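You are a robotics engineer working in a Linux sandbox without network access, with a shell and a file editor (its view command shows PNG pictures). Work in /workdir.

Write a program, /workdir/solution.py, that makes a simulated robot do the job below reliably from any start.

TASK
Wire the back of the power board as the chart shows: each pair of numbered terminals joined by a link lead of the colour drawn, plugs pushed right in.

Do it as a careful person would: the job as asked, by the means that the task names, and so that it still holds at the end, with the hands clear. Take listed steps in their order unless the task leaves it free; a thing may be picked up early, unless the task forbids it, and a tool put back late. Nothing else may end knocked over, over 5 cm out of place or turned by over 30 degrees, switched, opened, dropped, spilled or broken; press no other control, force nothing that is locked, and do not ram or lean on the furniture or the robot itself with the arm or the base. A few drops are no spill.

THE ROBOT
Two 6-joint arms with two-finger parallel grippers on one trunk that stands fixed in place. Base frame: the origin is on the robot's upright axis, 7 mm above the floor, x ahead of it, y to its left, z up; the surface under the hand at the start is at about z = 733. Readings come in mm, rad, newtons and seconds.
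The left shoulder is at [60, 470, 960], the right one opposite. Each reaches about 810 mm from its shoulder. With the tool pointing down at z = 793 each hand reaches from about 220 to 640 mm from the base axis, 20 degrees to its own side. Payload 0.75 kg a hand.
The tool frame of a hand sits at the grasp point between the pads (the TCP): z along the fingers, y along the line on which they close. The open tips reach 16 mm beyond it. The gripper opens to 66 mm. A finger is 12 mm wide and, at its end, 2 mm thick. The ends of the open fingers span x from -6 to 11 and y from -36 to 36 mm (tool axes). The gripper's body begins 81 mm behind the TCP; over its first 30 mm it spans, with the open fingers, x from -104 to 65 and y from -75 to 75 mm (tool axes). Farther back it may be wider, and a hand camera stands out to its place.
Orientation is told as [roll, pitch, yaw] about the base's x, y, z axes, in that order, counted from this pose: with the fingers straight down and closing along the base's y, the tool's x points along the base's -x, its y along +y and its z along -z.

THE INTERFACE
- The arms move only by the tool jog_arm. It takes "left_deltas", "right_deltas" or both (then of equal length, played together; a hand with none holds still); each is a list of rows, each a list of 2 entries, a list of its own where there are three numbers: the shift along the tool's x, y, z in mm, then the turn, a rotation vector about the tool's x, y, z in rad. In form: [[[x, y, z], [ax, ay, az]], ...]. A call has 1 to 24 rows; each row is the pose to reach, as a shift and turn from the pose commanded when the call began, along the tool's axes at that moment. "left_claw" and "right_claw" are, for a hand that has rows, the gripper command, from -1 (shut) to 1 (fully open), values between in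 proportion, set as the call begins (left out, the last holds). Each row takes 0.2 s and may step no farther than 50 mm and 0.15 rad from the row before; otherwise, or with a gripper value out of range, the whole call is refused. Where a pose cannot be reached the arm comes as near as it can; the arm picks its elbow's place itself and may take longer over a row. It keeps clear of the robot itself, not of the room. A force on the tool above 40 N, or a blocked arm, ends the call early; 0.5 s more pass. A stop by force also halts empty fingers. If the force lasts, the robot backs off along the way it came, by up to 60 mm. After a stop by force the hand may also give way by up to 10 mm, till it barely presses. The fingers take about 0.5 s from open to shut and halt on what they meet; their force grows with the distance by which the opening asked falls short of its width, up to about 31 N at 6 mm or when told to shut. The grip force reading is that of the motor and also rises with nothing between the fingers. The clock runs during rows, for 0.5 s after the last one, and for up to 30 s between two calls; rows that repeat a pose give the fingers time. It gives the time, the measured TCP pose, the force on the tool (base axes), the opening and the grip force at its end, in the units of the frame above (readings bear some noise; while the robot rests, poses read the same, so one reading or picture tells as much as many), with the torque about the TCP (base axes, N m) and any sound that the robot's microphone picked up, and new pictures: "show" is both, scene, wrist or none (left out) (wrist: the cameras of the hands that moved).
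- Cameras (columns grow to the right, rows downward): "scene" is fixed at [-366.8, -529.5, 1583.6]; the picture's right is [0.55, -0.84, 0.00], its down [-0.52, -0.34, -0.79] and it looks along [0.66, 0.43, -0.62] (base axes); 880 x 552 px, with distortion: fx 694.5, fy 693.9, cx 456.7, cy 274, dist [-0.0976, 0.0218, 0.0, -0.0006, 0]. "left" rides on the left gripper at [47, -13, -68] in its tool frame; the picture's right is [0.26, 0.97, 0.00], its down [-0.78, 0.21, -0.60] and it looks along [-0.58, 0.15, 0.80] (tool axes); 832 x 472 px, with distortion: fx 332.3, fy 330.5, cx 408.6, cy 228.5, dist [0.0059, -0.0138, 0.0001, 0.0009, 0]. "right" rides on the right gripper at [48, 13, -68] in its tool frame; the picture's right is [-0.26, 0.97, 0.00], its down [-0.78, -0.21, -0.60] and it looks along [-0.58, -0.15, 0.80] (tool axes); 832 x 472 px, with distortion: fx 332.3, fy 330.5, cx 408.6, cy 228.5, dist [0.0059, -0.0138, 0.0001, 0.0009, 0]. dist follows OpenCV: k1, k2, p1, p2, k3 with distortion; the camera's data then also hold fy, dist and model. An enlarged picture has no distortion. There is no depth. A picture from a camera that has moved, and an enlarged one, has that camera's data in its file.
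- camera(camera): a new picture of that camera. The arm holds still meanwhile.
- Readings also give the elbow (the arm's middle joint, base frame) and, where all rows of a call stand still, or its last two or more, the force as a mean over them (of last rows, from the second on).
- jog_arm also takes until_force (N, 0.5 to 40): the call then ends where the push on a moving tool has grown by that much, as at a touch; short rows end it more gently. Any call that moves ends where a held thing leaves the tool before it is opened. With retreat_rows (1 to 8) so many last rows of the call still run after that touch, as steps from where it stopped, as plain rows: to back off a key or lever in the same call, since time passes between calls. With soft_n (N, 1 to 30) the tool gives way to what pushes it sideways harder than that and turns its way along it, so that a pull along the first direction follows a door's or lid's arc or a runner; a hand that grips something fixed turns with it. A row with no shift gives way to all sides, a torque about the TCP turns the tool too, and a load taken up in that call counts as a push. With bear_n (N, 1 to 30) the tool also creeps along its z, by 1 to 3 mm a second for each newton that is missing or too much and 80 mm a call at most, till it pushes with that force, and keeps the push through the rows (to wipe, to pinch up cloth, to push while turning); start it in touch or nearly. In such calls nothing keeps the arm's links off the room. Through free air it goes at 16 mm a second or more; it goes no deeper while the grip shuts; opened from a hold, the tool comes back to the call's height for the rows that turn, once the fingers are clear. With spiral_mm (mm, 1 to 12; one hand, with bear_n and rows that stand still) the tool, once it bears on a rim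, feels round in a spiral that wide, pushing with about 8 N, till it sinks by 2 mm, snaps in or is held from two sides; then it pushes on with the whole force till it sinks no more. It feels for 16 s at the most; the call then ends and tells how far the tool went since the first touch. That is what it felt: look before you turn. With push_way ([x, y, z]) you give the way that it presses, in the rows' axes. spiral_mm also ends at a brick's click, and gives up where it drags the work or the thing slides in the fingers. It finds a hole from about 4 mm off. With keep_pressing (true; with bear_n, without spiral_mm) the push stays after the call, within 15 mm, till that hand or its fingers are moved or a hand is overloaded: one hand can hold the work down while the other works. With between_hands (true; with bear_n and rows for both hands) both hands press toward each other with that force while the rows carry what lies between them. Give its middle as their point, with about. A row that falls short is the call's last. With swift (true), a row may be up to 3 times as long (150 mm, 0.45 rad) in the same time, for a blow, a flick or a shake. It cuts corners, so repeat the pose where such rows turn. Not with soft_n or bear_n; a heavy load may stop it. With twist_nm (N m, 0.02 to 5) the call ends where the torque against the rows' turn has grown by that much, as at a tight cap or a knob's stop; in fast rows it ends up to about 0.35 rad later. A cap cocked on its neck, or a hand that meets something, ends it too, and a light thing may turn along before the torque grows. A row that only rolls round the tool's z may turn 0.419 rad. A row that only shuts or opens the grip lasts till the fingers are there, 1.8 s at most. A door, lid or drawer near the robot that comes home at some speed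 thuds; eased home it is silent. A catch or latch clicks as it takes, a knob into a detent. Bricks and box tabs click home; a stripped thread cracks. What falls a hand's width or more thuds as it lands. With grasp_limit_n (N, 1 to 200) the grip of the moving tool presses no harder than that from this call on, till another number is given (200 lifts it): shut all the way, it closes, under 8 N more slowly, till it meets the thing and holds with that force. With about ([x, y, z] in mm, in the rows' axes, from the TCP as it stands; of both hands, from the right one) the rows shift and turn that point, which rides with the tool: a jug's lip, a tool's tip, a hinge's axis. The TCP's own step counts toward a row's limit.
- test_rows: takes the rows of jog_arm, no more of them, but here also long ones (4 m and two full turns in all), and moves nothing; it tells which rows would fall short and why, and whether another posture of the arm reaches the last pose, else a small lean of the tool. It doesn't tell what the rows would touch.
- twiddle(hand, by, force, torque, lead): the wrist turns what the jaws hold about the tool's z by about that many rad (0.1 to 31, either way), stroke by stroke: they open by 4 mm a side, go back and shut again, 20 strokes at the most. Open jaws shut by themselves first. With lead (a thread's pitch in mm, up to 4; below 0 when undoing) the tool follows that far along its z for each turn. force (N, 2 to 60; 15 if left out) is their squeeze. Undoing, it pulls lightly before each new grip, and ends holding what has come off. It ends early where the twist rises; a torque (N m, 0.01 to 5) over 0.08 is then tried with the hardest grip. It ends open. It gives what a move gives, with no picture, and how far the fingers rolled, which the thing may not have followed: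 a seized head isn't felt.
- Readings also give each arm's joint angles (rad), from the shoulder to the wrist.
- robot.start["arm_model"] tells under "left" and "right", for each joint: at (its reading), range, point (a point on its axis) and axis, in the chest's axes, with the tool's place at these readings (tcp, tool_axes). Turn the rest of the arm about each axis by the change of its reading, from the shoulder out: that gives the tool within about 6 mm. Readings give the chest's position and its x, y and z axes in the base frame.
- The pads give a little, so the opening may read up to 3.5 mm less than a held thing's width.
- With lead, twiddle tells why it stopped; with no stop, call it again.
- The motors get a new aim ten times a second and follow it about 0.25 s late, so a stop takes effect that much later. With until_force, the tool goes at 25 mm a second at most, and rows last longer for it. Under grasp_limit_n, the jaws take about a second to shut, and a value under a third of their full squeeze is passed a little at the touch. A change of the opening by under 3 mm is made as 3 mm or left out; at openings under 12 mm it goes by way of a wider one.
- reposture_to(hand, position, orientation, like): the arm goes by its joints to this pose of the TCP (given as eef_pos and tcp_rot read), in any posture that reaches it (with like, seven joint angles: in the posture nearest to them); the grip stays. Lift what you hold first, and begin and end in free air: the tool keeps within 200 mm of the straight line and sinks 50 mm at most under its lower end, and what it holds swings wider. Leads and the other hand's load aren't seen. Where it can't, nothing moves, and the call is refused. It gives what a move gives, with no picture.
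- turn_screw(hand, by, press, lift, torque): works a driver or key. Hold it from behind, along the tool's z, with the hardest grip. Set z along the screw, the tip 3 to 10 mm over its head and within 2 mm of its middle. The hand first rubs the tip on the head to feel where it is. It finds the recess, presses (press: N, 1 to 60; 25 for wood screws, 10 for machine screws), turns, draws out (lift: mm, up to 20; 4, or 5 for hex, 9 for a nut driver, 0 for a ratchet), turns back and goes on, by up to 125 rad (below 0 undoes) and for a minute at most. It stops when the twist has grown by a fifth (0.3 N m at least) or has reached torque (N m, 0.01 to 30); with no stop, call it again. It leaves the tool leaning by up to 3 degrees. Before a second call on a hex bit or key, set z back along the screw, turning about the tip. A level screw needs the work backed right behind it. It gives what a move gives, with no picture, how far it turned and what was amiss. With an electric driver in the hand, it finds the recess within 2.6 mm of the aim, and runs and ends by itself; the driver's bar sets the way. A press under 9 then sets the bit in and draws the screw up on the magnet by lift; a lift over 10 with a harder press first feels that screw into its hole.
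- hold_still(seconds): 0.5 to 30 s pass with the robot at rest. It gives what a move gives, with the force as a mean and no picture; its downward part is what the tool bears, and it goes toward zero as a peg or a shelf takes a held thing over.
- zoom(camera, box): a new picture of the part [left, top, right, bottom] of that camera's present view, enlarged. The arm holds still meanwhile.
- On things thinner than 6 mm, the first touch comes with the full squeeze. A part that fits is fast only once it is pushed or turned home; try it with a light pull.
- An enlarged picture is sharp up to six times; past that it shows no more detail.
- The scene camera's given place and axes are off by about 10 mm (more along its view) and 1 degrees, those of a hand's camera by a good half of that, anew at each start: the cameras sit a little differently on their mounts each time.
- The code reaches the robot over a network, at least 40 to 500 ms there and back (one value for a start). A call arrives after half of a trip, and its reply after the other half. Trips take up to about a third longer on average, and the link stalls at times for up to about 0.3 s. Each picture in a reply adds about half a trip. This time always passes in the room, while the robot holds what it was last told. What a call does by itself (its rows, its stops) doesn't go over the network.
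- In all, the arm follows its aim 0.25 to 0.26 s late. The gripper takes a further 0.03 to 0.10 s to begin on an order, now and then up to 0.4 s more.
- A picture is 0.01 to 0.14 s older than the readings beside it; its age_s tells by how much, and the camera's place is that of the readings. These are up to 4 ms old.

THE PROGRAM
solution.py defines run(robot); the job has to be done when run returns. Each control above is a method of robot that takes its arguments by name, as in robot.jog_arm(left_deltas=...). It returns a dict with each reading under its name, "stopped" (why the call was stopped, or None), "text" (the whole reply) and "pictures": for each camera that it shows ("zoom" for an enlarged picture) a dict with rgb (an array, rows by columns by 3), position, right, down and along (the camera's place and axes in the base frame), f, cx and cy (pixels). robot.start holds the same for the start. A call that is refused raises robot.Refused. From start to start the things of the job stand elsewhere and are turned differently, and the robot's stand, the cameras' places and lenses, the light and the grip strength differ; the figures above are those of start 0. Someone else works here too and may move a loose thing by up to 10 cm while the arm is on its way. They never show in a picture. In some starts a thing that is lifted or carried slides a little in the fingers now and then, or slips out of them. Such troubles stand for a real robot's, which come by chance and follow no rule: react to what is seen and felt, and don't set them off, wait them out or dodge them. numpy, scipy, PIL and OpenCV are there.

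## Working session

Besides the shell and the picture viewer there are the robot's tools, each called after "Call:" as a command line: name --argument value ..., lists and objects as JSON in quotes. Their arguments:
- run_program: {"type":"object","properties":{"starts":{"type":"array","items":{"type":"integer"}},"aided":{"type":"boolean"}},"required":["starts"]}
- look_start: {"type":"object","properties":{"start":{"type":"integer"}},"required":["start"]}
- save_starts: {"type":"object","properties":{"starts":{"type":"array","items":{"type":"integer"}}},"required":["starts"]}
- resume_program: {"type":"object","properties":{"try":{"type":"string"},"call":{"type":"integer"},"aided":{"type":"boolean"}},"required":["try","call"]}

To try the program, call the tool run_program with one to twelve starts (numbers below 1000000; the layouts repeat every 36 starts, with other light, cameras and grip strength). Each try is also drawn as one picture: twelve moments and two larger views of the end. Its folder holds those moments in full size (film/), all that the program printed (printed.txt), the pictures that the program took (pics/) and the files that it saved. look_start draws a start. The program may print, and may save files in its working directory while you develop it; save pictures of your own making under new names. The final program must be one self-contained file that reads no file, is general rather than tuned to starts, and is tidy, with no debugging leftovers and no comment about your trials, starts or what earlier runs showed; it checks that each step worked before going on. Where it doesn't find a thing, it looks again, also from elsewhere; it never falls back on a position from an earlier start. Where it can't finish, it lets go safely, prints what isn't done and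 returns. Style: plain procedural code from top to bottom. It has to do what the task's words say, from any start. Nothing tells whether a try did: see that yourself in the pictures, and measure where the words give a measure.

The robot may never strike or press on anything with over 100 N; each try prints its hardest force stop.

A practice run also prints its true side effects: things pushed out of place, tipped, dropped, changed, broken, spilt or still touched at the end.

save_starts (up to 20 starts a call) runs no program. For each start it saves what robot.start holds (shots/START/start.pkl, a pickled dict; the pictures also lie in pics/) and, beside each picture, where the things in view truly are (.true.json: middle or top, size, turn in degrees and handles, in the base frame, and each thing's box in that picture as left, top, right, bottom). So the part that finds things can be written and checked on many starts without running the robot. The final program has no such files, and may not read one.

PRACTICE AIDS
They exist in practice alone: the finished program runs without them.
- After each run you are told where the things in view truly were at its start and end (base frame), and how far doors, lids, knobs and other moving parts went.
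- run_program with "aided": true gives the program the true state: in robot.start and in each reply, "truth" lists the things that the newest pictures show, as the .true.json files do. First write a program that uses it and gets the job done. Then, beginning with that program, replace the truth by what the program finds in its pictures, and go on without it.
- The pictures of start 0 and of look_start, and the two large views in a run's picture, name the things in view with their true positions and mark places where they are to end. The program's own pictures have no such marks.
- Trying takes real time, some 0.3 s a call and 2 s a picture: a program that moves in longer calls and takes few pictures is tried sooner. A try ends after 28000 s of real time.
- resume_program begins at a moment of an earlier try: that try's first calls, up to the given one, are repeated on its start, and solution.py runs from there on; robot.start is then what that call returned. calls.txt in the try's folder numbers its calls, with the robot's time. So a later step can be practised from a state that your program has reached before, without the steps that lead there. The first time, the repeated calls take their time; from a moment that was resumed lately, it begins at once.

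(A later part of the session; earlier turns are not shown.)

View /workdir/tmp/m.png

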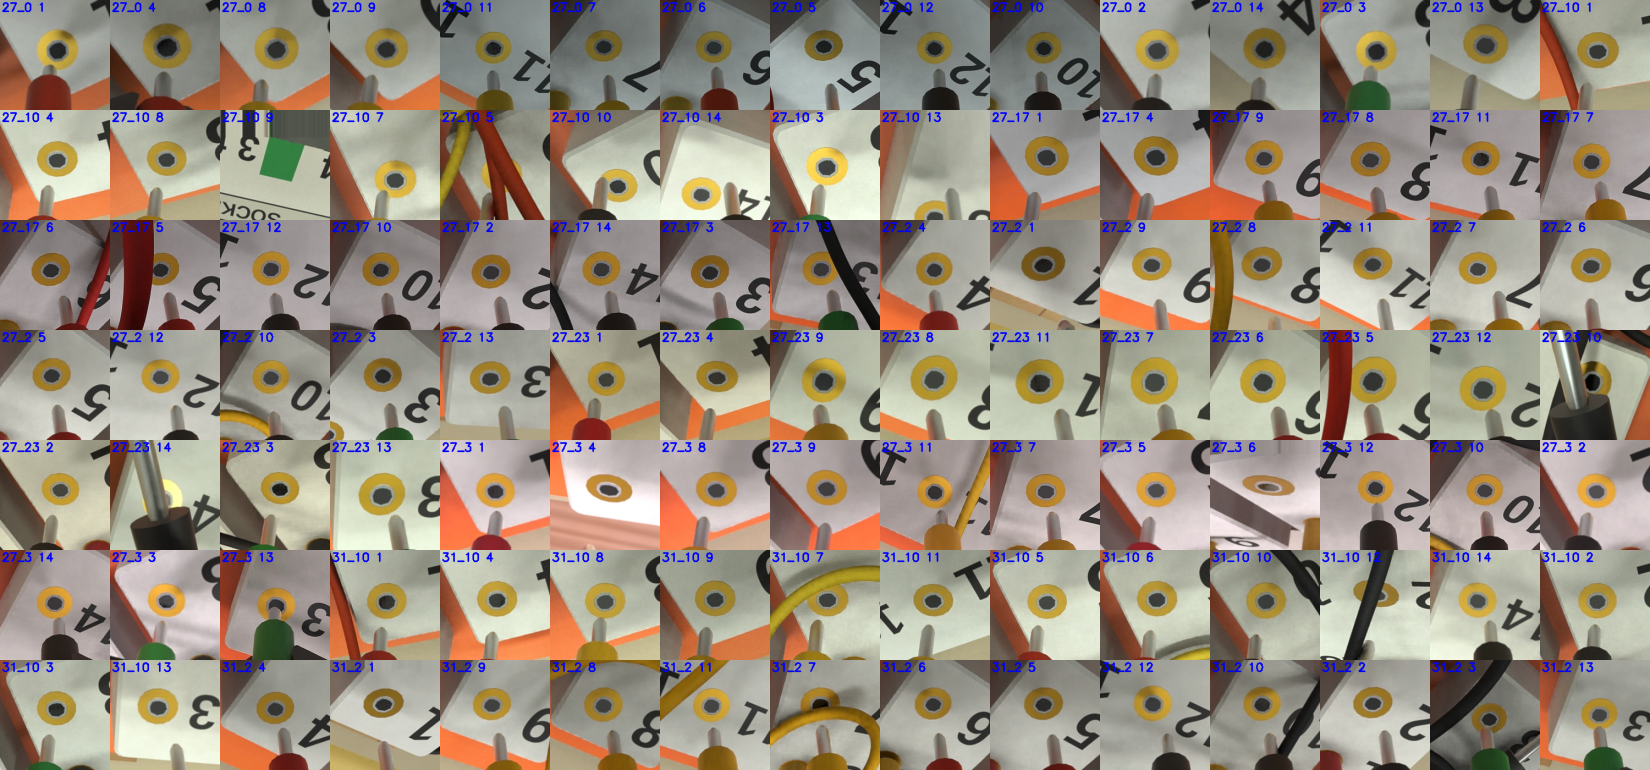

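```bash
cd /workdir && wc -l src/*.py && cat src/a_head.py src/b_kin.py src/c_motion.py
```

```text
   54 src/a_head.py
   88 src/b_kin.py
  171 src/c_motion.py
  279 src/d_board.py
  225 src/e_plugs.py
   71 src/f_room.py
  184 src/g_pick.py
  191 src/h_fit.py
  171 src/j_job.py
 1434 total
"""Wire the power board with seven link leads.

The board's sockets serve as a calibration target for both arms and hand cameras.  Each plug is
picked up from above, swivelled in the fingers until it points out of them, and pushed into its
socket.  Lengths are in mm and angles in rad.
"""
from types import SimpleNamespace

import cv2
import numpy as np
from scipy.optimize import least_squares
from scipy.spatial.transform import Rotation

HANDS = ("left", "right")
SIDE = {"left": 1, "right": -1}
OTHER = {"left": "right", "right": "left"}
UP = np.array([0.0, 0.0, 1.0])

# The chart's links, the far and short ones first.
LINKS = (("red", 1, 4), ("yellow", 8, 9), ("yellow", 7, 11), ("red", 5, 6), ("black", 10, 12), ("black", 2, 14),
         ("green", 3, 13))
COLOURS = ("red", "yellow", "black", "green")

# Terminals 1 to 14 on the board: x away from the robot, y to its left, at nominal size.
SOCKETS = np.array([(28, 131), (0, 131), (-28, 131), (16, 78), (-16, 78), (-28, 22), (0, 22), (28, 22),
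                    (16, -34), (-16, -34), (22, -92), (-22, -92), (22, -130), (-22, -130)], float)

TABLE, MAT = -52.0, -40.0  # levels under the terminals
# The mat, four corner stops, the plate and five blocks: least and most x, least and most y, and the top.
BOXES = ((-160, 95, -440, 400, MAT), (-73, -39, 143, 177, -30), (-73, -39, -164, -130, -30), (39, 73, 143, 177, -30),
         (39, 73, -164, -130, -30), (-63, 63, -153, 167, -23), (-42, 42, -140, -60, 0), (-31, 31, -45, -5, 0),
         (-42, 42, 11, 51, 0), (-31, 31, 67, 107, 0), (-42, 42, 119, 159, 0))
STOPS = {"left": (-68, 141.5, -36.2), "right": (-68, -128.5, -36.2)}  # where a pin bears on a front corner stop
PIN, BODY, TAIL, RADIUS = 14.0, 26.0, 10.0, 5.0  # a plug at nominal size

UPPER_ARM, FOREARM, HAND = np.array([60.0, 0.0, 300.0]), 300.0, 199.7
SPAN = 596.0  # from the shoulder to the wrist, at the most
TOOL_AXES = np.array([[0.0, 0.0, 1.0], [0.0, 1.0, 0.0], [-1.0, 0.0, 0.0]])
JOINT_LOW = np.array([-3.0, -1.7, 0.55, -2.9, 0.25, -2.9])
JOINT_HIGH = np.array([3.0, 1.17, 3.0, 2.9, 2.1, 2.9])
FINGERTIP = np.array([3.4, 0.0, 16.0])  # between the ends of the fingers, in the tool's frame
GRIP = np.array([3.4, 0.0, 11.2])  # where the fingers hold a plug
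STIFFNESS = np.array([68.0, 260.0, 250.0, 70.0, 150.0, 30.0])  # N m per rad
DEAD_BAND = np.array([2.8, 1.4, 7.3, 2.3, 3.2, 3.2]) / 1000
LOADED_BAND = np.array([0, 26.5, 0, 0, 0, 0]) / 1e6  # more dead band for each mm of the hand's lever
SAG = np.array([0, 42.5, 24.3, 106, 37.3, 0]) / 1e6  # for each mm of that lever

W = SimpleNamespace()  # what is known of the robot and the work in this run


class Trouble(Exception):
    """A step did not work out."""


# ---------------------------------------------------------------- geometry

def unit(v):
    return v / np.linalg.norm(v, axis=-1, keepdims=True)


def rot_x(a):
    c, s = np.cos(a), np.sin(a)
    return np.array([[1, 0, 0], [0, c, -s], [0, s, c]])


def rot_y(a):
    c, s = np.cos(a), np.sin(a)
    return np.array([[c, 0, s], [0, 1, 0], [-s, 0, c]])


def rot_z(a):
    c, s = np.cos(a), np.sin(a)
    return np.array([[c, -s, 0], [s, c, 0], [0, 0, 1]])


def from_rotvec(v):
    return cv2.Rodrigues(np.asarray(v, float))[0]


def to_rotvec(R):
    return Rotation.from_matrix(R).as_rotvec()


def heading(yaw):
    return np.array([np.cos(yaw), np.sin(yaw), 0.0])


def attitude(yaw, tilt=0.0, roll=0.0):
    """Tool axes with the fingers tilted from straight down toward the heading; the camera trails."""
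    return rot_z(yaw) @ rot_y(-tilt) @ rot_x(roll) @ np.diag([-1.0, 1.0, -1.0])


def shoulder(hand):
    return np.array([60.0, 470.0 * SIDE[hand], 960.0]) + W.stand[hand]


def links(hand, q):
    """Joint axes, a point on each, and the tool's place and axes."""
    s, base = SIDE[hand], shoulder(hand)
    waist = rot_z(-s * q[0])
    elbow = base + waist @ rot_y(q[1]) @ UPPER_ARM
    forearm = waist @ rot_y(q[1] + q[2] - np.pi / 2)
    wrist = elbow + FOREARM * forearm[:, 0]
    bent = forearm @ rot_x(-s * q[3]) @ rot_y(q[4])
    axes = np.array([-s * UP, waist[:, 1], waist[:, 1], -s * forearm[:, 0], bent[:, 1], -s * bent[:, 0]])
    points = np.array([base, base, elbow, wrist, wrist, wrist])
    return axes, points, wrist + HAND * bent[:, 0], bent @ rot_x(-s * q[5]) @ TOOL_AXES


def forward(hand, q):
    return links(hand, q)[2:]


def inverse(hand, p, R):
    """Joint angles for a tool pose, elbow up and wrist unflipped; None beyond reach."""
    s, upper = SIDE[hand], np.linalg.norm(UPPER_ARM)
    w = p - HAND * R[:, 2] - shoulder(hand)
    d = np.linalg.norm(w)
    if not 100 < d < upper + FOREARM - 0.5:
        return None
    azimuth, crank = np.arctan2(w[1], w[0]), np.arctan2(UPPER_ARM[0], UPPER_ARM[2])
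    lift = (np.arctan2(np.hypot(w[0], w[1]), w[2]) - crank
            - np.arccos((upper ** 2 + d ** 2 - FOREARM ** 2) / (2 * upper * d)))
    bend = np.pi + crank - np.arccos((upper ** 2 + FOREARM ** 2 - d ** 2) / (2 * upper * FOREARM))
    M = (rot_z(azimuth) @ rot_y(lift + bend - np.pi / 2)).T @ R @ TOOL_AXES.T
    return np.array([-s * azimuth, lift, bend, -s * np.arctan2(M[1, 0], -M[2, 0]),
                     np.arccos(np.clip(M[0, 0], -1, 1)), -s * np.arctan2(M[0, 1], M[0, 2])])


def joint_margin(hand, q):
    """How far the true joint angles q keep from the limits and from the stretched or straight-wrist postures."""
    if q is None:
        return -1.0
    q = q - W.offset[hand]
    return min((q - JOINT_LOW).min(), (JOINT_HIGH - q).min())


def jacobian(hand, q, point):
    axes, points = links(hand, q)[:2]
    return np.cross(axes, point - points).T


# ---------------------------------------------------------------- motion

def read_pose(hand):
    rpy = W.reading[hand + "_tcp_rot"]
    return np.array(W.reading[hand + "_eef_pos"], float), Rotation.from_euler("xyz", rpy).as_matrix() @ attitude(0)


def read_joints(hand):
    """Motor angles; the tool pose is told more finely than the angles themselves."""
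    told = np.delete(np.array(W.reading[hand + "_joint angles"], float), 2)
    p, R = read_pose(hand)
    solved = inverse(hand, p + W.stand[hand], R)
    return solved if solved is not None and np.abs(solved - told).max() < 0.02 else told


def joints(hand):
    return read_joints(hand) + W.offset[hand]


def pose(hand):
    return forward(hand, joints(hand))


def opening(hand):
    return W.reading[hand + "_gripper_width"]


def pressing(hand):
    return W.reading[hand + "_wrist_force"][2]


def jog(hand, rows, width=None, **options):
    options[hand + "_deltas"] = [[[float(v) for v in shift], [float(v) for v in turn]] for shift, turn in rows]
    if width is not None:
        options[hand + "_claw"] = float(np.clip(width / 33.0 - 1, -1, 1))
    try:
        W.reading = W.robot.jog_arm(**options)
        stopped = W.reading["stopped"]
    except W.robot.Refused as refusal:
        stopped = str(refusal)
    if stopped:
        forget_aim(hand)
        raise Trouble(stopped)


def slack(hand, q):
    """Each joint's sag and dead band, which grow with the weight that it bears."""
    axes, points, p, _ = links(hand, q)
    lever = np.cross(axes, 0.6 * points[3] + 0.4 * p - points)[:, 2]
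    return SAG * lever, DEAD_BAND + LOADED_BAND * np.abs(lever)


def follow(hand, path, push=None, **options):
    """Run through true joint angles, leading each joint by its dead band.

    The joints are springs: with `push` (N) they are strained to press so at the end.  Without it the tool is
    taken to be free, and what it misses its goal by corrects the estimate of where the motors aim.
    """
    if any(q is None for q in path):
        raise Trouble("the %s arm cannot make a move" % hand)
    last, aims = joints(hand), [W.aim[hand] + W.offset[hand]]
    sag, band = slack(hand, last)
    play = np.clip((aims[0] - last - sag - W.strain[hand]) / band, -1, 1)
    strain = np.zeros(6)
    if push is not None:
        p, R = forward(hand, path[-1])
        strain = jacobian(hand, path[-1], p + R @ FINGERTIP).T @ push / 1000 / STIFFNESS
    for row, q in enumerate(path, 1):
        strained = W.strain[hand] + (strain - W.strain[hand]) * row / len(path)
        urge = q - last + 0.5 * strain / len(path)
        play = np.where(np.abs(urge) > 0.0008 / len(path), np.sign(urge), 0.7 * play)
        sag, band = slack(hand, q)
        aims += joint_path(hand, aims[-1], q + sag + band * play + strained, 48, 0.145)
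        last = q
    poses = [forward(hand, aim - W.offset[hand]) for aim in aims]
    for first in range(0, len(aims) - 1, 24):
        p, R = poses[first]
        jog(hand, [(R.T @ (a - p), to_rotvec(R.T @ A)) for a, A in poses[first + 1:first + 25]], **options)
    W.aim[hand], W.strain[hand] = aims[-1] - W.offset[hand], strain
    if push is None:
        doubt = W.doubt[hand]
        W.aim[hand] += doubt * np.clip(joints(hand) - last, -0.04 * doubt, 0.04 * doubt)
        W.doubt[hand] = max(0.72 * doubt, 0.2)


def forget_aim(hand):
    W.aim[hand], W.strain[hand], W.doubt[hand] = read_joints(hand) + slack(hand, joints(hand))[0], np.zeros(6), 0.9


def relax(hand):
    """Stop pressing, without moving."""
    follow(hand, [joints(hand)] * 3, push=0 * UP)


def joint_path(hand, start, goal, step=30.0, turn=0.11):
    count = 1
    while True:
        path = np.linspace(start, goal, count + 1)
        poses = [forward(hand, q) for q in path]
        need = max(max(np.linalg.norm(a - b) / step, np.arccos(np.clip((np.sum(A * B) - 1) / 2, -1, 1)) / turn)
                   for (a, A), (b, B) in zip(poses, poses[1:]))
        if need <= 1:
            return list(path[1:])
        count = max(count + 1, int(np.ceil(count * need)))


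def straight_path(hand, start, goal, step=30.0, turn=0.11):
    """Joint angles along a straight line between two tool poses; None where the arm cannot follow it."""
    (p, R), (p1, R1) = start, goal
    spin = to_rotvec(R1 @ R.T)
    count = int(max(np.linalg.norm(p1 - p) / step, np.linalg.norm(spin) / turn)) + 1
    path = [inverse(hand, p + (p1 - p) * t, from_rotvec(spin * t) @ R) for t in np.linspace(0, 1, count + 1)]
    if min(joint_margin(hand, q) for q in path[1:]) < -0.06:
        return None
    if path[0] is None or np.abs(np.diff(path, axis=0)).max() > 0.6:
        return None
    return path[1:]


def swing(hand, q, **options):
    follow(hand, joint_path(hand, joints(hand), q), **options)


def move(hand, p, R, step=30.0, turn=0.11, **options):
    follow(hand, straight_path(hand, pose(hand), (p, R), step, turn) or [None], **options)


def lifted(hand, p, R, height):
    """A pose raised to a height, and drawn in as far as the arm needs for that."""
    p = np.r_[p[:2], max(p[2], height)]
    wrist = p - HAND * R[:, 2] - shoulder(hand)
    excess = np.linalg.norm(wrist[:2]) - np.sqrt(SPAN ** 2 - wrist[2] ** 2)
    return p - max(excess, 0) * unit(wrist * [1, 1, 0]), R


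def travel(hand, p, R, height, **options):
    """Go up to a height, across without sinking under it, and down to a pose."""
    ends = []
    for end in (pose(hand), (p, R)):
        above = lifted(hand, *end, height)
        low, high = inverse(hand, *end), inverse(hand, *above)
        if low is None or high is None:
            raise Trouble("the %s arm cannot make a move" % hand)
        ends.append([low] + (straight_path(hand, end, above) or joint_path(hand, low, high)) + [high])
    across = joint_path(hand, ends[0][-1], ends[1][-1])
    for q in across:
        point = forward(hand, q)[0]
        q[1] -= max(height - point[2], 0) / max(np.linalg.norm((point - shoulder(hand))[:2]), 200)
    follow(hand, ends[0][1:] + across + ends[1][-2::-1], **options)


def shift(hand, by, **options):
    p, R = pose(hand)
    move(hand, p + by, R, **options)


def settle(hand, p, R, tolerance=1.0, tries=4):
    """Correct the resting pose until the fingertips are where they should be."""
    for _ in range(tries):
        here, axes = pose(hand)
        if np.linalg.norm(here - p + 20 * (axes - R)[:, 2]) < tolerance:
            break
        move(hand, p, R)
        if np.linalg.norm(pose(hand)[0] - p) > 6:
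            raise Trouble("something is in the %s hand's way" % hand)


def grip(hand, width, force=200):
    jog(hand, [(np.zeros(3), np.zeros(3))] * 3, width, grasp_limit_n=force)
```

```bash
cd /workdir && cat src/d_board.py
```

```text
# ---------------------------------------------------------------- pictures

def as_view(picture):
    """An undistorted picture with its camera matrix and the camera's place as it is told."""
    K = np.array([[picture["f"], 0, picture["cx"]], [0, picture["f"], picture["cy"]], [0, 0, 1.0]])
    rgb = picture["rgb"]
    if picture.get("dist") is not None:
        lens = K.copy()
        lens[1, 1] = picture["fy"]
        rgb = cv2.undistort(rgb, lens, np.array(picture["dist"]), None, K)
    return SimpleNamespace(rgb=rgb, K=K, C=np.array(picture["position"], float), layers={},
                           R=np.stack([picture["right"], picture["down"], picture["along"]], 1))


def camera_pose(hand, p, R, mount=None):
    mount = W.mount[hand] if mount is None else mount
    place, axes = W.camera[hand]
    return p + R @ (place + mount[:3]), R @ from_rotvec(mount[3:]) @ axes


def look(hand, box=None):
    """A picture from a hand's camera, with the camera's calibrated place."""
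    box = (0, 0) + W.frame if box is None else box
    view = as_view(W.robot.zoom(camera=hand, box=[int(round(b)) for b in box])["pictures"]["zoom"])
    view.hand, view.motors, view.tool, view.width = hand, read_joints(hand), pose(hand), opening(hand)
    view.C, view.R = camera_pose(hand, *view.tool)
    return view


def project(view, points):
    p = (points - view.C) @ (view.R @ view.K.T)
    return p[..., :2] / np.maximum(p[..., 2:], 1e-3)


def rays(view, pixels):
    return np.concatenate([pixels, np.ones_like(pixels[..., :1])], -1) @ (view.R @ np.linalg.inv(view.K)).T


def on_level(view, pixels, z):
    d = rays(view, pixels)
    return view.C + d * (z - view.C[2]) / d[..., 2:]


def top_view(view, corner, shape, pitch, image=None):
    """The picture laid on the level of `corner`; columns run along x and rows along y."""
    H = view.K @ view.R.T @ np.stack([[pitch, 0, 0], [0, pitch, 0], corner - view.C], 1)
    top = cv2.warpPerspective(view.rgb if image is None else image, H, shape[::-1],
                              flags=cv2.INTER_LINEAR | cv2.WARP_INVERSE_MAP)
    rows, columns = np.ogrid[:shape[0], :shape[1]]
    top[H[2, 0] * columns + H[2, 1] * rows + H[2, 2] <= 0] = 0
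    return top


# ---------------------------------------------------------------- the board

def find_rings(view, corner, shape, pitch):
    """Middles of the brass rings on white, on the level of `corner`, the clearest first."""
    light = np.log(top_view(view, corner, shape, pitch).astype(np.float32) + 12)
    yellow = np.minimum(light[..., 0], light[..., 1] + 0.15) - light[..., 2]
    half = int(8.5 / pitch)
    x, y = np.meshgrid(*[np.arange(-half, half + 1) * pitch] * 2)
    radius, angle = np.hypot(x, y), np.arctan2(y, x)
    ring, around = (radius > 2.3) & (radius < 4.6), (radius > 5.8) & (radius < 7.8)
    quarters = []
    for k in range(4):
        sector = np.cos(angle - k * np.pi / 2) > 0.6
        a, b = ring & sector, around & sector
        quarters.append(cv2.filter2D(yellow, -1, (a / a.sum() - b / b.sum()).astype(np.float32)))
    score, weakest = np.mean(quarters, 0), np.min(quarters, 0)
    white = cv2.filter2D(light.min(2), -1, (around / around.sum()).astype(np.float32)) > np.log(70)
    peak = (score == cv2.dilate(score, np.ones((half, half), np.uint8))) & (weakest > 0.05) & (weakest > 0.4 * score)
    v, u = np.nonzero((peak & white)[1:-1, 1:-1])
    order = np.argsort(-score[v + 1, u + 1])[:30]
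    v, u = v[order] + 1, u[order] + 1
    middle = score[v, u]
    du = (score[v, u - 1] - score[v, u + 1]) / (2 * (score[v, u - 1] + score[v, u + 1] - 2 * middle) - 1e-9)
    dv = (score[v - 1, u] - score[v + 1, u]) / (2 * (score[v - 1, u] + score[v + 1, u] - 2 * middle) - 1e-9)
    return corner + pitch * np.stack([u + du, v + dv, 0 * du], 1)


def find_sockets(view):
    """Which sockets a picture shows, and at which pixels, with no knowledge of the board's place."""
    rings = find_rings(view, np.array([250.0, -350.0, W.top]), (1170, 670), 0.6)
    seen, model = rings[:, 0] + 1j * rings[:, 1], SOCKETS[:, 0] + 1j * SOCKETS[:, 1]
    i, j = np.nonzero(np.abs(np.abs(model[:, None] - model) - 85) < 45)
    best, expected = 4.0, None
    for a in range(len(seen)):
        for b in range(a):
            turn = (seen[a] - seen[b]) / (model[i] - model[j])
            likely = (np.abs(np.abs(turn) - 1) < 0.25) & (np.abs(np.angle(turn)) < 0.5)
            if likely.any():
                guess = seen[a] + turn[likely, None] * (model - model[i[likely], None])
                score = np.exp(-(np.abs(guess[:, :, None] - seen).min(2) / 4) ** 2).sum(1)
                if score.max() > best:
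                    best, expected = score.max(), guess[score.argmax()]
    if expected is None:
        return None
    for tolerance in (6, 6, 3, 1.5):
        gaps = np.abs(expected[:, None] - seen)
        ids = np.nonzero(gaps.min(1) < tolerance)[0]
        matched = rings[gaps.argmin(1)[ids]]
        H = cv2.findHomography(SOCKETS[ids], matched[:, :2], 0)[0] if len(ids) >= 7 else None
        if H is None:
            return None
        expected = cv2.perspectiveTransform(SOCKETS[None], H)[0] @ [1, 1j]
    return ids, project(view, matched)


def from_board(points, board=None):
    """Base coordinates of points told in the board's nominal frame, whose z is zero on top of the blocks."""
    x, y, z, yaw, scale = W.board if board is None else board
    points = np.asarray(points, float)
    if points.shape[-1] == 2:
        points = np.concatenate([points, np.zeros_like(points[..., :1])], -1)
    return scale * points @ rot_z(yaw).T + [x, y, z]


def to_board(points):
    return (points - W.board[:3]) @ rot_z(W.board[3]) / W.board[4]


def locate_board():
    """A first rough place for the board, from the start's pictures or from a look along the table."""
    views = [as_view(picture) for picture in W.robot.start["pictures"].values()]
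    posts = [(hand, np.array([x, SIDE[hand] * y, 1020.0]), tilt)
             for x, y, tilt in ((330, 90, -0.1), (260, 40, -0.1), (380, 150, 0.1)) for hand in HANDS]
    while True:
        middles = []
        for view in views:
            found = find_sockets(view)
            if found is not None:
                middles.append((on_level(view, found[1], W.top)[:, :2] - SOCKETS[found[0]]).mean(0))
        if middles:
            W.board = np.r_[np.median(middles, 0), W.top, 0.0, 1.0]
            return
        if not posts:
            raise Trouble("the board was not found")
        hand, p, tilt = posts.pop(0)
        park(OTHER[hand])
        swing(hand, inverse(hand, p, attitude(0, tilt)))
        views = [look(hand)]


def park(hand):
    p, R = pose(hand)
    if np.linalg.norm(p - parking(hand)) > 30:
        swing(hand, inverse(hand, parking(hand), attitude(0)))


def parking(hand):
    return np.array([330.0, 480.0 * SIDE[hand], 1010.0])


def calibration_postures(hand, count, rng):
    """Well spread postures that show the board above the fingers, in a short order."""
    middle, found = W.board[:3], []
    for _ in range(40000):
        p = rng.uniform([230, middle[1] - 120, 860], [middle[0] + 10, middle[1] + 120, 1040]) + [0, 80 * SIDE[hand], 0]
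        R = attitude(*rng.uniform([-1.3, -0.5, -0.4], [1.3, 0.6, 0.4]))
        C, axes = camera_pose(hand, p, R)
        x, y, depth = axes.T @ (middle - C)
        if not (170 < depth < 330 and abs(x) < 0.35 * depth and -0.5 * depth < y < -0.25 * depth):
            continue
        q = inverse(hand, p, R)
        if joint_margin(hand, q) > 0.12 and abs(q[3]) < 1.8 and (p + R @ [-104, 0, -111])[0] < middle[0] + 80:
            found.append(q)
        if len(found) == 120:
            break
    found = np.array(found)
    chosen = [found[0]]
    while len(chosen) < count:
        gaps = np.linalg.norm((found[:, None] - chosen) * [2, 2, 2, 1, 1.5, 0.6], axis=2).min(1)
        chosen.append(found[gaps.argmax()])
    ordered = [joints(hand)]
    while chosen:
        ordered.append(chosen.pop(int(np.argmin([np.abs(q - ordered[-1]).max() for q in chosen]))))
    return ordered[1:]


def finger_hull(width, side, length=60.0):
    """Corners, in the tool's frame, of the wedge that ends a finger."""
    return np.array([(x, side * (width / 2 + y), FINGERTIP[2] - back) for back in (0, length)
                     for x in (-1.7 - 0.45 * back, 8.5 + 0.215 * back) for y in (0.075 * back, 1.7 + 0.44 * back)])


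def fill_hull(image, pixels, value):
    cv2.fillConvexPoly(image, cv2.convexHull(np.round(np.clip(pixels, -9000, 9000) * 16).astype(np.int32)),
                       value, cv2.LINE_AA, 4)


def find_fingertips(hand, views):
    """Directions from a hand's camera to its open fingertips, which stay dark in all its pictures."""
    dark = -np.log(np.max([view.rgb.max(2) for view in views], 0).clip(70, 170).astype(np.float32))
    own = SimpleNamespace(K=views[0].K)
    own.C, own.R = camera_pose(hand, np.zeros(3), np.eye(3))
    directions = []
    for side in (1, -1):
        tip = project(own, FINGERTIP + [0, 33 * side, 0])
        stencil = np.zeros((61, 61), np.uint8)
        fill_hull(stencil, project(own, finger_hull(66, side)) - tip + 30, 255)
        patch = cv2.getRectSubPix(dark, (161, 161), tuple(map(float, tip)))
        score = cv2.resize(cv2.matchTemplate(patch, stencil.astype(np.float32), cv2.TM_CCOEFF_NORMED),
                           None, fx=4, fy=4, interpolation=cv2.INTER_CUBIC)
        _, best, _, place = cv2.minMaxLoc(score)
        if best < 0.85:
            return None
        directions.append((tip + (np.array(place) - 1.5) / 4 - 50 - own.K[:2, 2]) / own.K[0, 0])
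    return np.array(directions)


def fit_calibration():
    """The board's place and size, the arms' errors and the cameras' mounts that explain all sightings."""
    spread = np.tile(np.r_[[0.012] * 3, [0.05] * 3, [6.0] * 3, [0.02] * 3, [2.0] * 3], 2)
    tips = FINGERTIP + np.array([[0, 33, 0], [0, -33, 0]])

    def misses(x):
        places, parts, errors = from_board(SOCKETS, x[:5]), [], dict(zip(HANDS, x[5:].reshape(2, 15)))
        for hand, directions in W.fingertips.items():
            if directions is not None:
                C, R = camera_pose(hand, np.zeros(3), np.eye(3), errors[hand][6:12])
                local = (tips - C) @ R
                parts.append((local[:, :2] - directions * local[:, 2:]).ravel() / 0.15)
        for hand, motors, ids, directions in W.sightings:
            own = errors[hand]
            C, R = camera_pose(hand, *forward(hand, motors + own[:6]), own[6:12])
            local = (places[ids] - C + W.stand[hand] - own[12:]) @ R
            miss = local[:, :2] - directions * local[:, 2:]
            common = miss.mean(0)
            parts.append(np.r_[common / 0.5, (miss - common).ravel() / 0.4])
        return np.concatenate(parts + [x[5:] / spread, [(x[4] - 0.97) / 0.05]])

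    x = np.concatenate([W.board] + [np.r_[W.offset[hand], W.mount[hand], W.stand[hand]] for hand in HANDS])
    x = least_squares(misses, x, x_scale="jac", max_nfev=6).x
    x = least_squares(misses, x, x_scale="jac", loss="cauchy", f_scale=2.0, max_nfev=12).x
    misfit = np.median(np.abs(misses(x)))
    W.board, W.top = x[:5], x[2]
    for hand, own in zip(HANDS, x[5:].reshape(2, 15)):
        W.offset[hand], W.mount[hand], W.stand[hand] = own[:6], own[6:12], own[12:]
    return misfit


def calibrate():
    locate_board()
    rng = np.random.default_rng(0)
    for hand in HANDS:
        park(OTHER[hand])
        views = []
        for count in (9, 5, 5):
            for q in calibration_postures(hand, count, rng):
                swing(hand, q, width=66)
                view = look(hand)
                views.append(view)
                found = find_sockets(view)
                if found is not None:
                    W.sightings.append((hand, view.motors, found[0], (found[1] - view.K[:2, 2]) / view.K[0, 0]))
            sightings = sum(s[0] == hand for s in W.sightings)
            for _ in range(2 * (sightings >= 3)):
                W.fingertips[hand] = find_fingertips(hand, views)
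                misfit = fit_calibration()
            if sightings >= 8 and misfit < 1 and W.fingertips[hand] is not None:
                break
        else:
            raise Trouble("the %s arm could not be calibrated" % hand)


def begin(robot):
    W.robot, W.reading, W.top, W.sightings = robot, robot.start, 783.0, []
    W.offset, W.mount, W.stand = ({hand: np.zeros(n) for hand in HANDS} for n in (6, 6, 3))
    W.fingertips, W.aim, W.strain, W.doubt, W.fitted, W.proud, W.stock = {}, {}, {}, {}, {}, set(), {}
    W.misses = dict.fromkeys(HANDS, 0)
    W.frame = robot.start["pictures"]["left"]["rgb"].shape[1::-1]
    W.camera, W.lens = {}, {}
    for hand in HANDS:
        view, (p, R) = as_view(robot.start["pictures"][hand]), read_pose(hand)
        W.camera[hand] = (R.T @ (view.C - p), Rotation.from_matrix(R.T @ view.R).as_matrix())
        W.lens[hand] = view.K
        forget_aim(hand)
```

```bash
cd /workdir && cat src/e_plugs.py src/f_room.py
```

```text
# ---------------------------------------------------------------- seeing plugs
# A plug's pose is its base, where the pin leaves the body, and its axis, along which the pin points.

def tint(view, colour):
    """How much each pixel has of a lead's colour: about 0 around it, 1 on it, and NaN behind the fingers."""
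    if colour not in view.layers:
        r, g, b = cv2.split(np.log(cv2.GaussianBlur(view.rgb.astype(np.float32), (0, 0), 0.7) + 12))
        most, least = np.maximum(np.maximum(r, g), b), np.minimum(np.minimum(r, g), b)
        if colour == "red":
            amount = r - g - 0.2 - 0.5 * np.maximum(g - b - 0.3, 0)
        elif colour == "yellow":
            amount = g - b - 0.2 - 1.5 * np.maximum(np.abs(r - g - 0.2) - 0.25, 0)
        elif colour == "green":
            amount = g - r
        else:
            amount = np.percentile(most, 80) - 0.15 - most - 1.5 * np.maximum(most - least - 0.25, 0)
        amount = np.maximum(amount / 0.7, 0)
        hidden = np.zeros(amount.shape, np.uint8)
        for side in (1, -1):
            fill_hull(hidden, project(view, view.tool[0] + finger_hull(view.width, side, 80) @ view.tool[1].T), 255)
        amount[cv2.dilate(hidden, None, iterations=int(view.K[0, 0] / 90)) > 0] = np.nan
        view.layers[colour] = amount
    return view.layers[colour]


def sample(image, pixels):
    return cv2.remap(image, pixels.astype(np.float32), None, cv2.INTER_LINEAR, borderValue=(np.nan,) * 3)


def outline(view, base, axis, half):
    """Pixels on the outlines of many plugs, and outward steps of a millimetre from them.

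    Each row of `half` tells a point of one half: how far along the axis, the radius there, and the angle from the
    flank round that circle toward the pin.
    """
    out, radius, angle = np.concatenate([half, np.multiply(half, [1, 1, -1]) + [0, 0, np.pi]]).T
    sight = unit(base - view.C)
    across = unit(np.cross(axis, sight))
    along = np.cross(sight, across)
    slant = np.abs(np.sum(axis * sight, 1, keepdims=True))
    places = W.board[4] * np.stack([out, radius * np.cos(angle), radius * np.sin(angle)], 1)
    points = base[:, None] + places @ np.stack([axis, across, slant * along], 1)
    normals = np.stack([np.cos(angle), np.sin(angle)], 1) @ np.stack([(slant + 0.05) * across, along], 1)
    pixels = project(view, points)
    return pixels, project(view, points + unit(normals)) - pixels


def likeness(view, colour, base, axis, reaches):
    """How well each of many poses fits the coloured body and tail of a plug in a picture, up to 1."""
    half = [(-t, RADIUS, 0) for t in np.linspace(1.5, BODY - 1.5, 9)] + [(0, RADIUS, a) for a in (0.6, 0.75, 0.9, 1.05)]
    half += [(-BODY, RADIUS, -0.55)] + [(-BODY - t, 3.6 - 0.1 * t, 0) for t in (4, 6.5, 9)]
    image, (pixels, outward) = tint(view, colour), outline(view, base, axis, half)
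    core, pin = (sample(image, project(view, base[:, None] + W.board[4] * out[:, None] * axis[:, None]))
                 for out in (np.linspace(-5, -32, 8), np.linspace(7, 12, 3)))
    mean = np.nansum(core, 1, keepdims=True) / (np.isfinite(core).sum(1, keepdims=True) + 1e-6)
    score = (-0.5 * np.nan_to_num(np.abs(core - mean)).mean(1) - np.maximum(0.6 - mean[:, 0], 0)
             - 0.4 * np.nan_to_num(np.clip(pin - mean + 0.4, 0, 0.4)).mean(1))
    for reach in reaches:
        step = sample(image, pixels - reach * outward) - sample(image, pixels + reach * outward)
        score += np.nan_to_num(np.tanh(step / 0.4), nan=0.3).mean(1) / len(reaches)
    return score


def edges(view, blur):
    """Each pixel's edge, as the cosine and sine of twice its direction, about as strong whatever its contrast."""
    if blur and blur not in view.layers:
        view.layers[blur] = cv2.GaussianBlur(edges(view, 0), (0, 0), blur) * np.hypot(1, blur / 1.1)
    elif blur not in view.layers:
        light = np.sqrt(view.rgb.astype(np.float32) + 10)
        down, right = np.gradient(cv2.GaussianBlur(light, (0, 0), 1.3), axis=(0, 1))
        field = ((down - 1j * right) ** 2).sum(2)
        power = np.abs(field)
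        shading = cv2.morphologyEx(power, cv2.MORPH_OPEN, disc(9))
        field /= cv2.dilate(power, disc(5)) + 12 * np.median(power) + 6 * shading + 1e-9
        view.layers[0] = cv2.merge([field.real, field.imag])
    return view.layers[blur]


def contour(view, base, axis):
    """The edges that many plugs show: pixels of both ends of each short piece, and how much it counts."""
    sight = unit(base - view.C)
    across = unit(np.cross(axis, sight))
    frame = np.stack([axis, across, np.cross(axis, across)], 1) * W.board[4]
    slant = np.sum(axis * sight, 1, keepdims=True)
    face, covered = np.clip(-12 * slant, 0, 1), 4.6 * slant / np.sqrt(1.0001 - slant ** 2)
    quarter, pin = np.linspace(0, np.pi / 2, 6), np.linspace(0, PIN - 2, 11)
    lines = [(np.linspace(1 - BODY, -8, 7), RADIUS, 0, 0.5), (np.linspace(-8, 0, 6), RADIUS, 0, 1),
             (0, RADIUS, quarter, 2 - 0.8 * face), (0, RADIUS, -0.7 * quarter, 2 * face),
             (0.4 - BODY, RADIUS - 0.2, quarter, 1), (pin, 1.75, 0, np.clip((pin[1:] - covered) / 1.2, 0, 1)),
             (PIN - np.array([2, 1, 0, 0, 0]), [1.75, 1.45, 1.1, 1.1, 1.1], [0, 0.1, 0.3, 0.9, np.pi / 2], 3)]
    starts, ends, weights = [], [], []
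    for out, radius, angle, weight in lines:
        for side in (1, -1):
            points = np.stack(np.broadcast_arrays(out, side * np.cos(angle) * radius, np.sin(angle) * radius), 1)
            starts.append(points[:-1])
            ends.append(points[1:])
            weights.append(weight * np.ones((len(base), len(points) - 1)))
    starts, ends = (project(view, base[:, None] + np.concatenate(points) @ frame) for points in (starts, ends))
    return starts, ends, np.hstack(weights)


def traced(view, base, axis, blur):
    """How much of the contours of many plugs runs along edges, less what finds none."""
    starts, ends, weights = contour(view, base, axis)
    x, y = np.moveaxis(ends - starts, 2, 0)
    found = sample(edges(view, blur), (starts + ends) / 2)
    length = np.hypot(x, y) + 1e-6
    along = (found[..., 0] * (x * x - y * y) + found[..., 1] * 2 * x * y) / length ** 2
    millimetre = view.K[0, 0] / np.linalg.norm(base - view.C, axis=1)
    return np.nansum(weights * length * (np.clip(along, 0, 0.9) - 0.3), 1) / millimetre / 50


def refine(rate, base, axis, spread, turn, rounds=14):
    """The pose near the given one that is rated best, by a shrinking random search."""
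    rng = np.random.default_rng(0)
    best = mean = np.r_[base, axis]
    scatter = np.diag(np.r_[np.ones(3) * spread, np.ones(3) * turn] ** 2)
    for _ in range(rounds):
        poses = np.vstack([best, rng.multivariate_normal(mean, scatter, 400)])
        poses[:, 3:] = unit(poses[:, 3:])
        scores = rate(poses[:, :3], poses[:, 3:])
        elite = poses[np.argsort(-scores)[:40]]
        scatter = 0.15 * scatter + 0.85 * (elite - mean).T @ (elite - mean) / len(elite)
        best, mean = elite[0], elite.mean(0)
    return SimpleNamespace(base=best[:3], axis=best[3:], score=scores.max())


def best_fit(views, colour, guesses, unlikely):
    """The plug that fits enlarged pictures best, starting from groups of guessed bases and axes.

    A plug in plain view scores over 0.45, and one behind a cord about 0.25.
    """
    def rate(blur):
        def rated(base, axis):
            return np.mean([(1 if blur > 1 else 0.5) * likeness(view, colour, base, axis, (1.0,))
                            + traced(view, base, axis, blur) for view in views], 0) - unlikely(base, axis)
        return rated

    def leading(fits, count):
        return sorted(fits, key=lambda fit: -fit.score)[:count]

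    fits = []
    for bases, axes in guesses:
        scores = rate(4)(bases, axes)
        fits.append(SimpleNamespace(base=bases[scores.argmax()], axis=axes[scores.argmax()], score=scores.max()))
    fits = [refine(rate(2), fit.base, fit.axis, 0.8, 0.045, 5) for fit in leading(fits, 8)]
    plug = leading([refine(rate(len(views) - 1), fit.base, fit.axis, 0.35, 0.02, 10) for fit in leading(fits, 4)], 1)[0]
    plug.colour, plug.view = colour, views[-1]
    return plug


def disc(size):
    return cv2.getStructuringElement(cv2.MORPH_ELLIPSE, (size, size))


def find_plugs(view, colour, around, reach):
    """The plugs of a colour that seem to lie on the level of a point and within reach of it."""
    corner, size, half = around - [reach, reach, 0], int(2 * reach), W.board[4] * BODY / 2
    top = np.nan_to_num(top_view(view, corner, (size, size), 1.0, tint(view, colour)))
    blob = cv2.erode(top, disc(5)) - cv2.morphologyEx(top, cv2.MORPH_OPEN, disc(25))
    blob[::2] = blob[:, ::2] = 0
    rows, columns = np.nonzero((blob > 0.2) & (top > 0.5))
    seeds = corner + np.stack([columns, rows, 0 * rows], 1)[np.argsort(-blob[rows, columns])[:2500]]
    if not len(seeds):
        return []
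    axes = np.array([heading(yaw) for yaw in np.arange(24) * np.pi / 12])
    scores = np.array([likeness(view, colour, seeds + half * axis, 0 * seeds + axis, (2.0,)) for axis in axes])
    plugs = []
    while scores.max() > 0.35 and len(plugs) < 3 + reach / 18:
        way, seed = np.unravel_index(scores.argmax(), scores.shape)
        plug = max((refine(lambda b, a: likeness(view, colour, b, a, (1.0, 2.0)), seeds[seed] + half * axis, axis,
                           [2, 2, 0], [0.12, 0.12, 0], 5) for axis in (axes[way], -axes[way])), key=lambda p: p.score)
        plug.colour, plug.view = colour, view
        plugs.append(plug)
        scores[:, (off_plug(plug, seeds) < 6) | (np.linalg.norm(seeds - seeds[seed], axis=1) < 4)] = 0
    return plugs


def off_plug(plug, points):
    """Distances from the stretch of a plug's axis that runs through its body and tail."""
    along = np.clip((points - plug.base) @ plug.axis, -W.board[4] * (BODY + TAIL), 0)
    return np.linalg.norm(points - plug.base - along[..., None] * plug.axis, axis=-1)


def middle(plug):
    return plug.base - W.board[4] * BODY / 2 * plug.axis


def resting_plug(views, guess):
    """The pose of a loose plug that was taken to lie flat; it may lean or hang, and point either way."""
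    out, radius = W.board[4] * np.array([[PIN, 0, -BODY / 2, -BODY, -BODY - TAIL], [1.1, RADIUS, RADIUS, RADIUS, 2.6]])

    def unlikely(base, axis):
        points = (base[:, None] + out[:, None] * axis[:, None]).reshape(-1, 3)
        gaps = (points[:, 2] - ground(points)).reshape(-1, 5) - radius * np.hypot(axis[:, :1], axis[:, 1:2])
        return 0.04 * np.log1p((gaps.min(1) / 3) ** 2) + 0.015 * np.log1p((axis[:, 2] / 0.1) ** 2)

    sight = unit(middle(guess) - guess.view.C)
    across = unit(np.cross(guess.axis, sight))
    along, aside, rise = np.mgrid[-10:11:2.0, -3:4:1.5, -18:56:6.0].reshape(3, -1, 1)
    middles = middle(guess) + along * np.cross(sight, across) + aside * across + rise * sight / min(sight[2], -0.5)
    axes = [from_rotvec(turn * across) @ guess.axis for turn in np.arange(24) * np.pi / 12]
    guesses = [(middles + W.board[4] * BODY / 2 * axis, 0 * middles + axis) for axis in axes if abs(axis @ sight) < 0.95]
    return best_fit(views, guess.colour, guesses, unlikely)


def held_plug(view, colour):
    """The pose, in the tool's frame, of the plug between the fingers."""
    p, R = view.tool

    def unlikely(base, axis):
        off = np.cross(p + R @ GRIP - base, axis) @ R
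        return 0.004 * (np.sum((off / [0.7, 1.5, 0.7]) ** 2, 1) + (axis @ R[:, 1] / 0.04) ** 2)

    guesses = []
    for around in np.arange(0.2, 2.3, 0.2):
        angle, out, aside = np.mgrid[around - 0.07:around + 0.1:0.07, 0:28:0.7, -2:3:2.0].reshape(3, -1, 1)
        axes = np.sin(angle) * R[:, 0] + np.cos(angle) * R[:, 2]
        guesses.append((p + R @ GRIP + out * axes + aside * np.cross(axes, R[:, 1]), axes))
    held = best_fit([view], colour, guesses, unlikely)
    held.base, held.axis = (held.base - p) @ R, held.axis @ R
    held.tip, held.angle = held.base + W.board[4] * PIN * held.axis, np.arctan2(held.axis[0], held.axis[2])
    return held


# ---------------------------------------------------------------- room for the hand

def level(z):
    return W.board[2] + W.board[4] * z


def ground(points):
    """Height of whatever stands fixed under the points: table, board, chart or the robot's own base plate."""
    x, y, _ = to_board(points).T
    top = np.where(np.abs(y) < 250, np.maximum(TABLE + 2.5 * (x - 185), TABLE), TABLE)
    for x0, x1, y0, y1, z in BOXES:
        top = np.where((x > x0) & (x < x1) & (y > y0) & (y < y1), z, top)
    return np.where(points[..., 0] < 180, 833, level(top))


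def obstacles(around, floor):
    """Points on all that rises above a floor near a place, the fitted plugs included."""
    grids = [np.mgrid[-reach:reach:pitch, -reach:reach:pitch, 0:1].reshape(3, -1).T
             for reach, pitch in ((48, 2.5), (170, 10))]
    points = np.concatenate(grids) + around
    points[:, 2] = ground(points)
    upright = np.array([radius * heading(k * np.pi / 4) + z * UP for k in range(8)
                        for z, radius in ((8, 5), (14, 5), (20, 5), (26, 5), (31, 3), (36, 2.5))])
    return np.concatenate([points[points[:, 2] > floor]] + [socket_at(n) + W.board[4] * upright for n in W.fitted])


def socket_at(number):
    return from_board(SOCKETS[number - 1])


def clearance(points, p, R, width):
    """How far the points keep from the fingers, the gripper's rails and its cameras."""
    x, y, z = ((points - p) @ R).T
    y, back = np.abs(y), FINGERTIP[2] - z
    fingers = [-back, 0.91 * (-1.7 - 0.45 * back - x), 0.98 * (x - 8.5 - 0.215 * back),
               0.92 * (y - width / 2 - 1.7 - 0.44 * back), back - 90]
    rails = [y - 80, -40 - x, x - 25, 86 - back, back - 120]
    cameras = [y - 35, -122 - x, x - 65, np.where(x > 0, 94, 104) - back]
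    return np.min([np.max(fingers, 0), np.max(rails, 0) - 3, np.max(cameras, 0) - 3], initial=50)


def bearing(hand, point):
    offset = point - shoulder(hand)
    return np.arctan2(offset[1], offset[0])


def distance(hand, point):
    return np.linalg.norm((point - shoulder(hand))[:2])


def reaches(hand, p, R):
    return joint_margin(hand, inverse(hand, p, R)) > 0


def reach_out(hand, point, carried, least_tilt=0.0):
    """The most upright pose that brings a point riding with the tool to a place."""
    for tilt in np.arange(least_tilt, 1.2, 0.05):
        for skew in (0, 0.5, -0.5):
            R = attitude(bearing(hand, point) + skew, tilt)
            if reaches(hand, point - R @ carried, R):
                return point - R @ carried, R
    raise Trouble("a place is beyond the %s arm's reach" % hand)


def take_turn(hand):
    """Only one arm works at a time."""
    other = OTHER[hand]
    if np.linalg.norm(pose(other)[0] - parking(other)) > 30:
        travel(other, parking(other), attitude(0), level(110))
```

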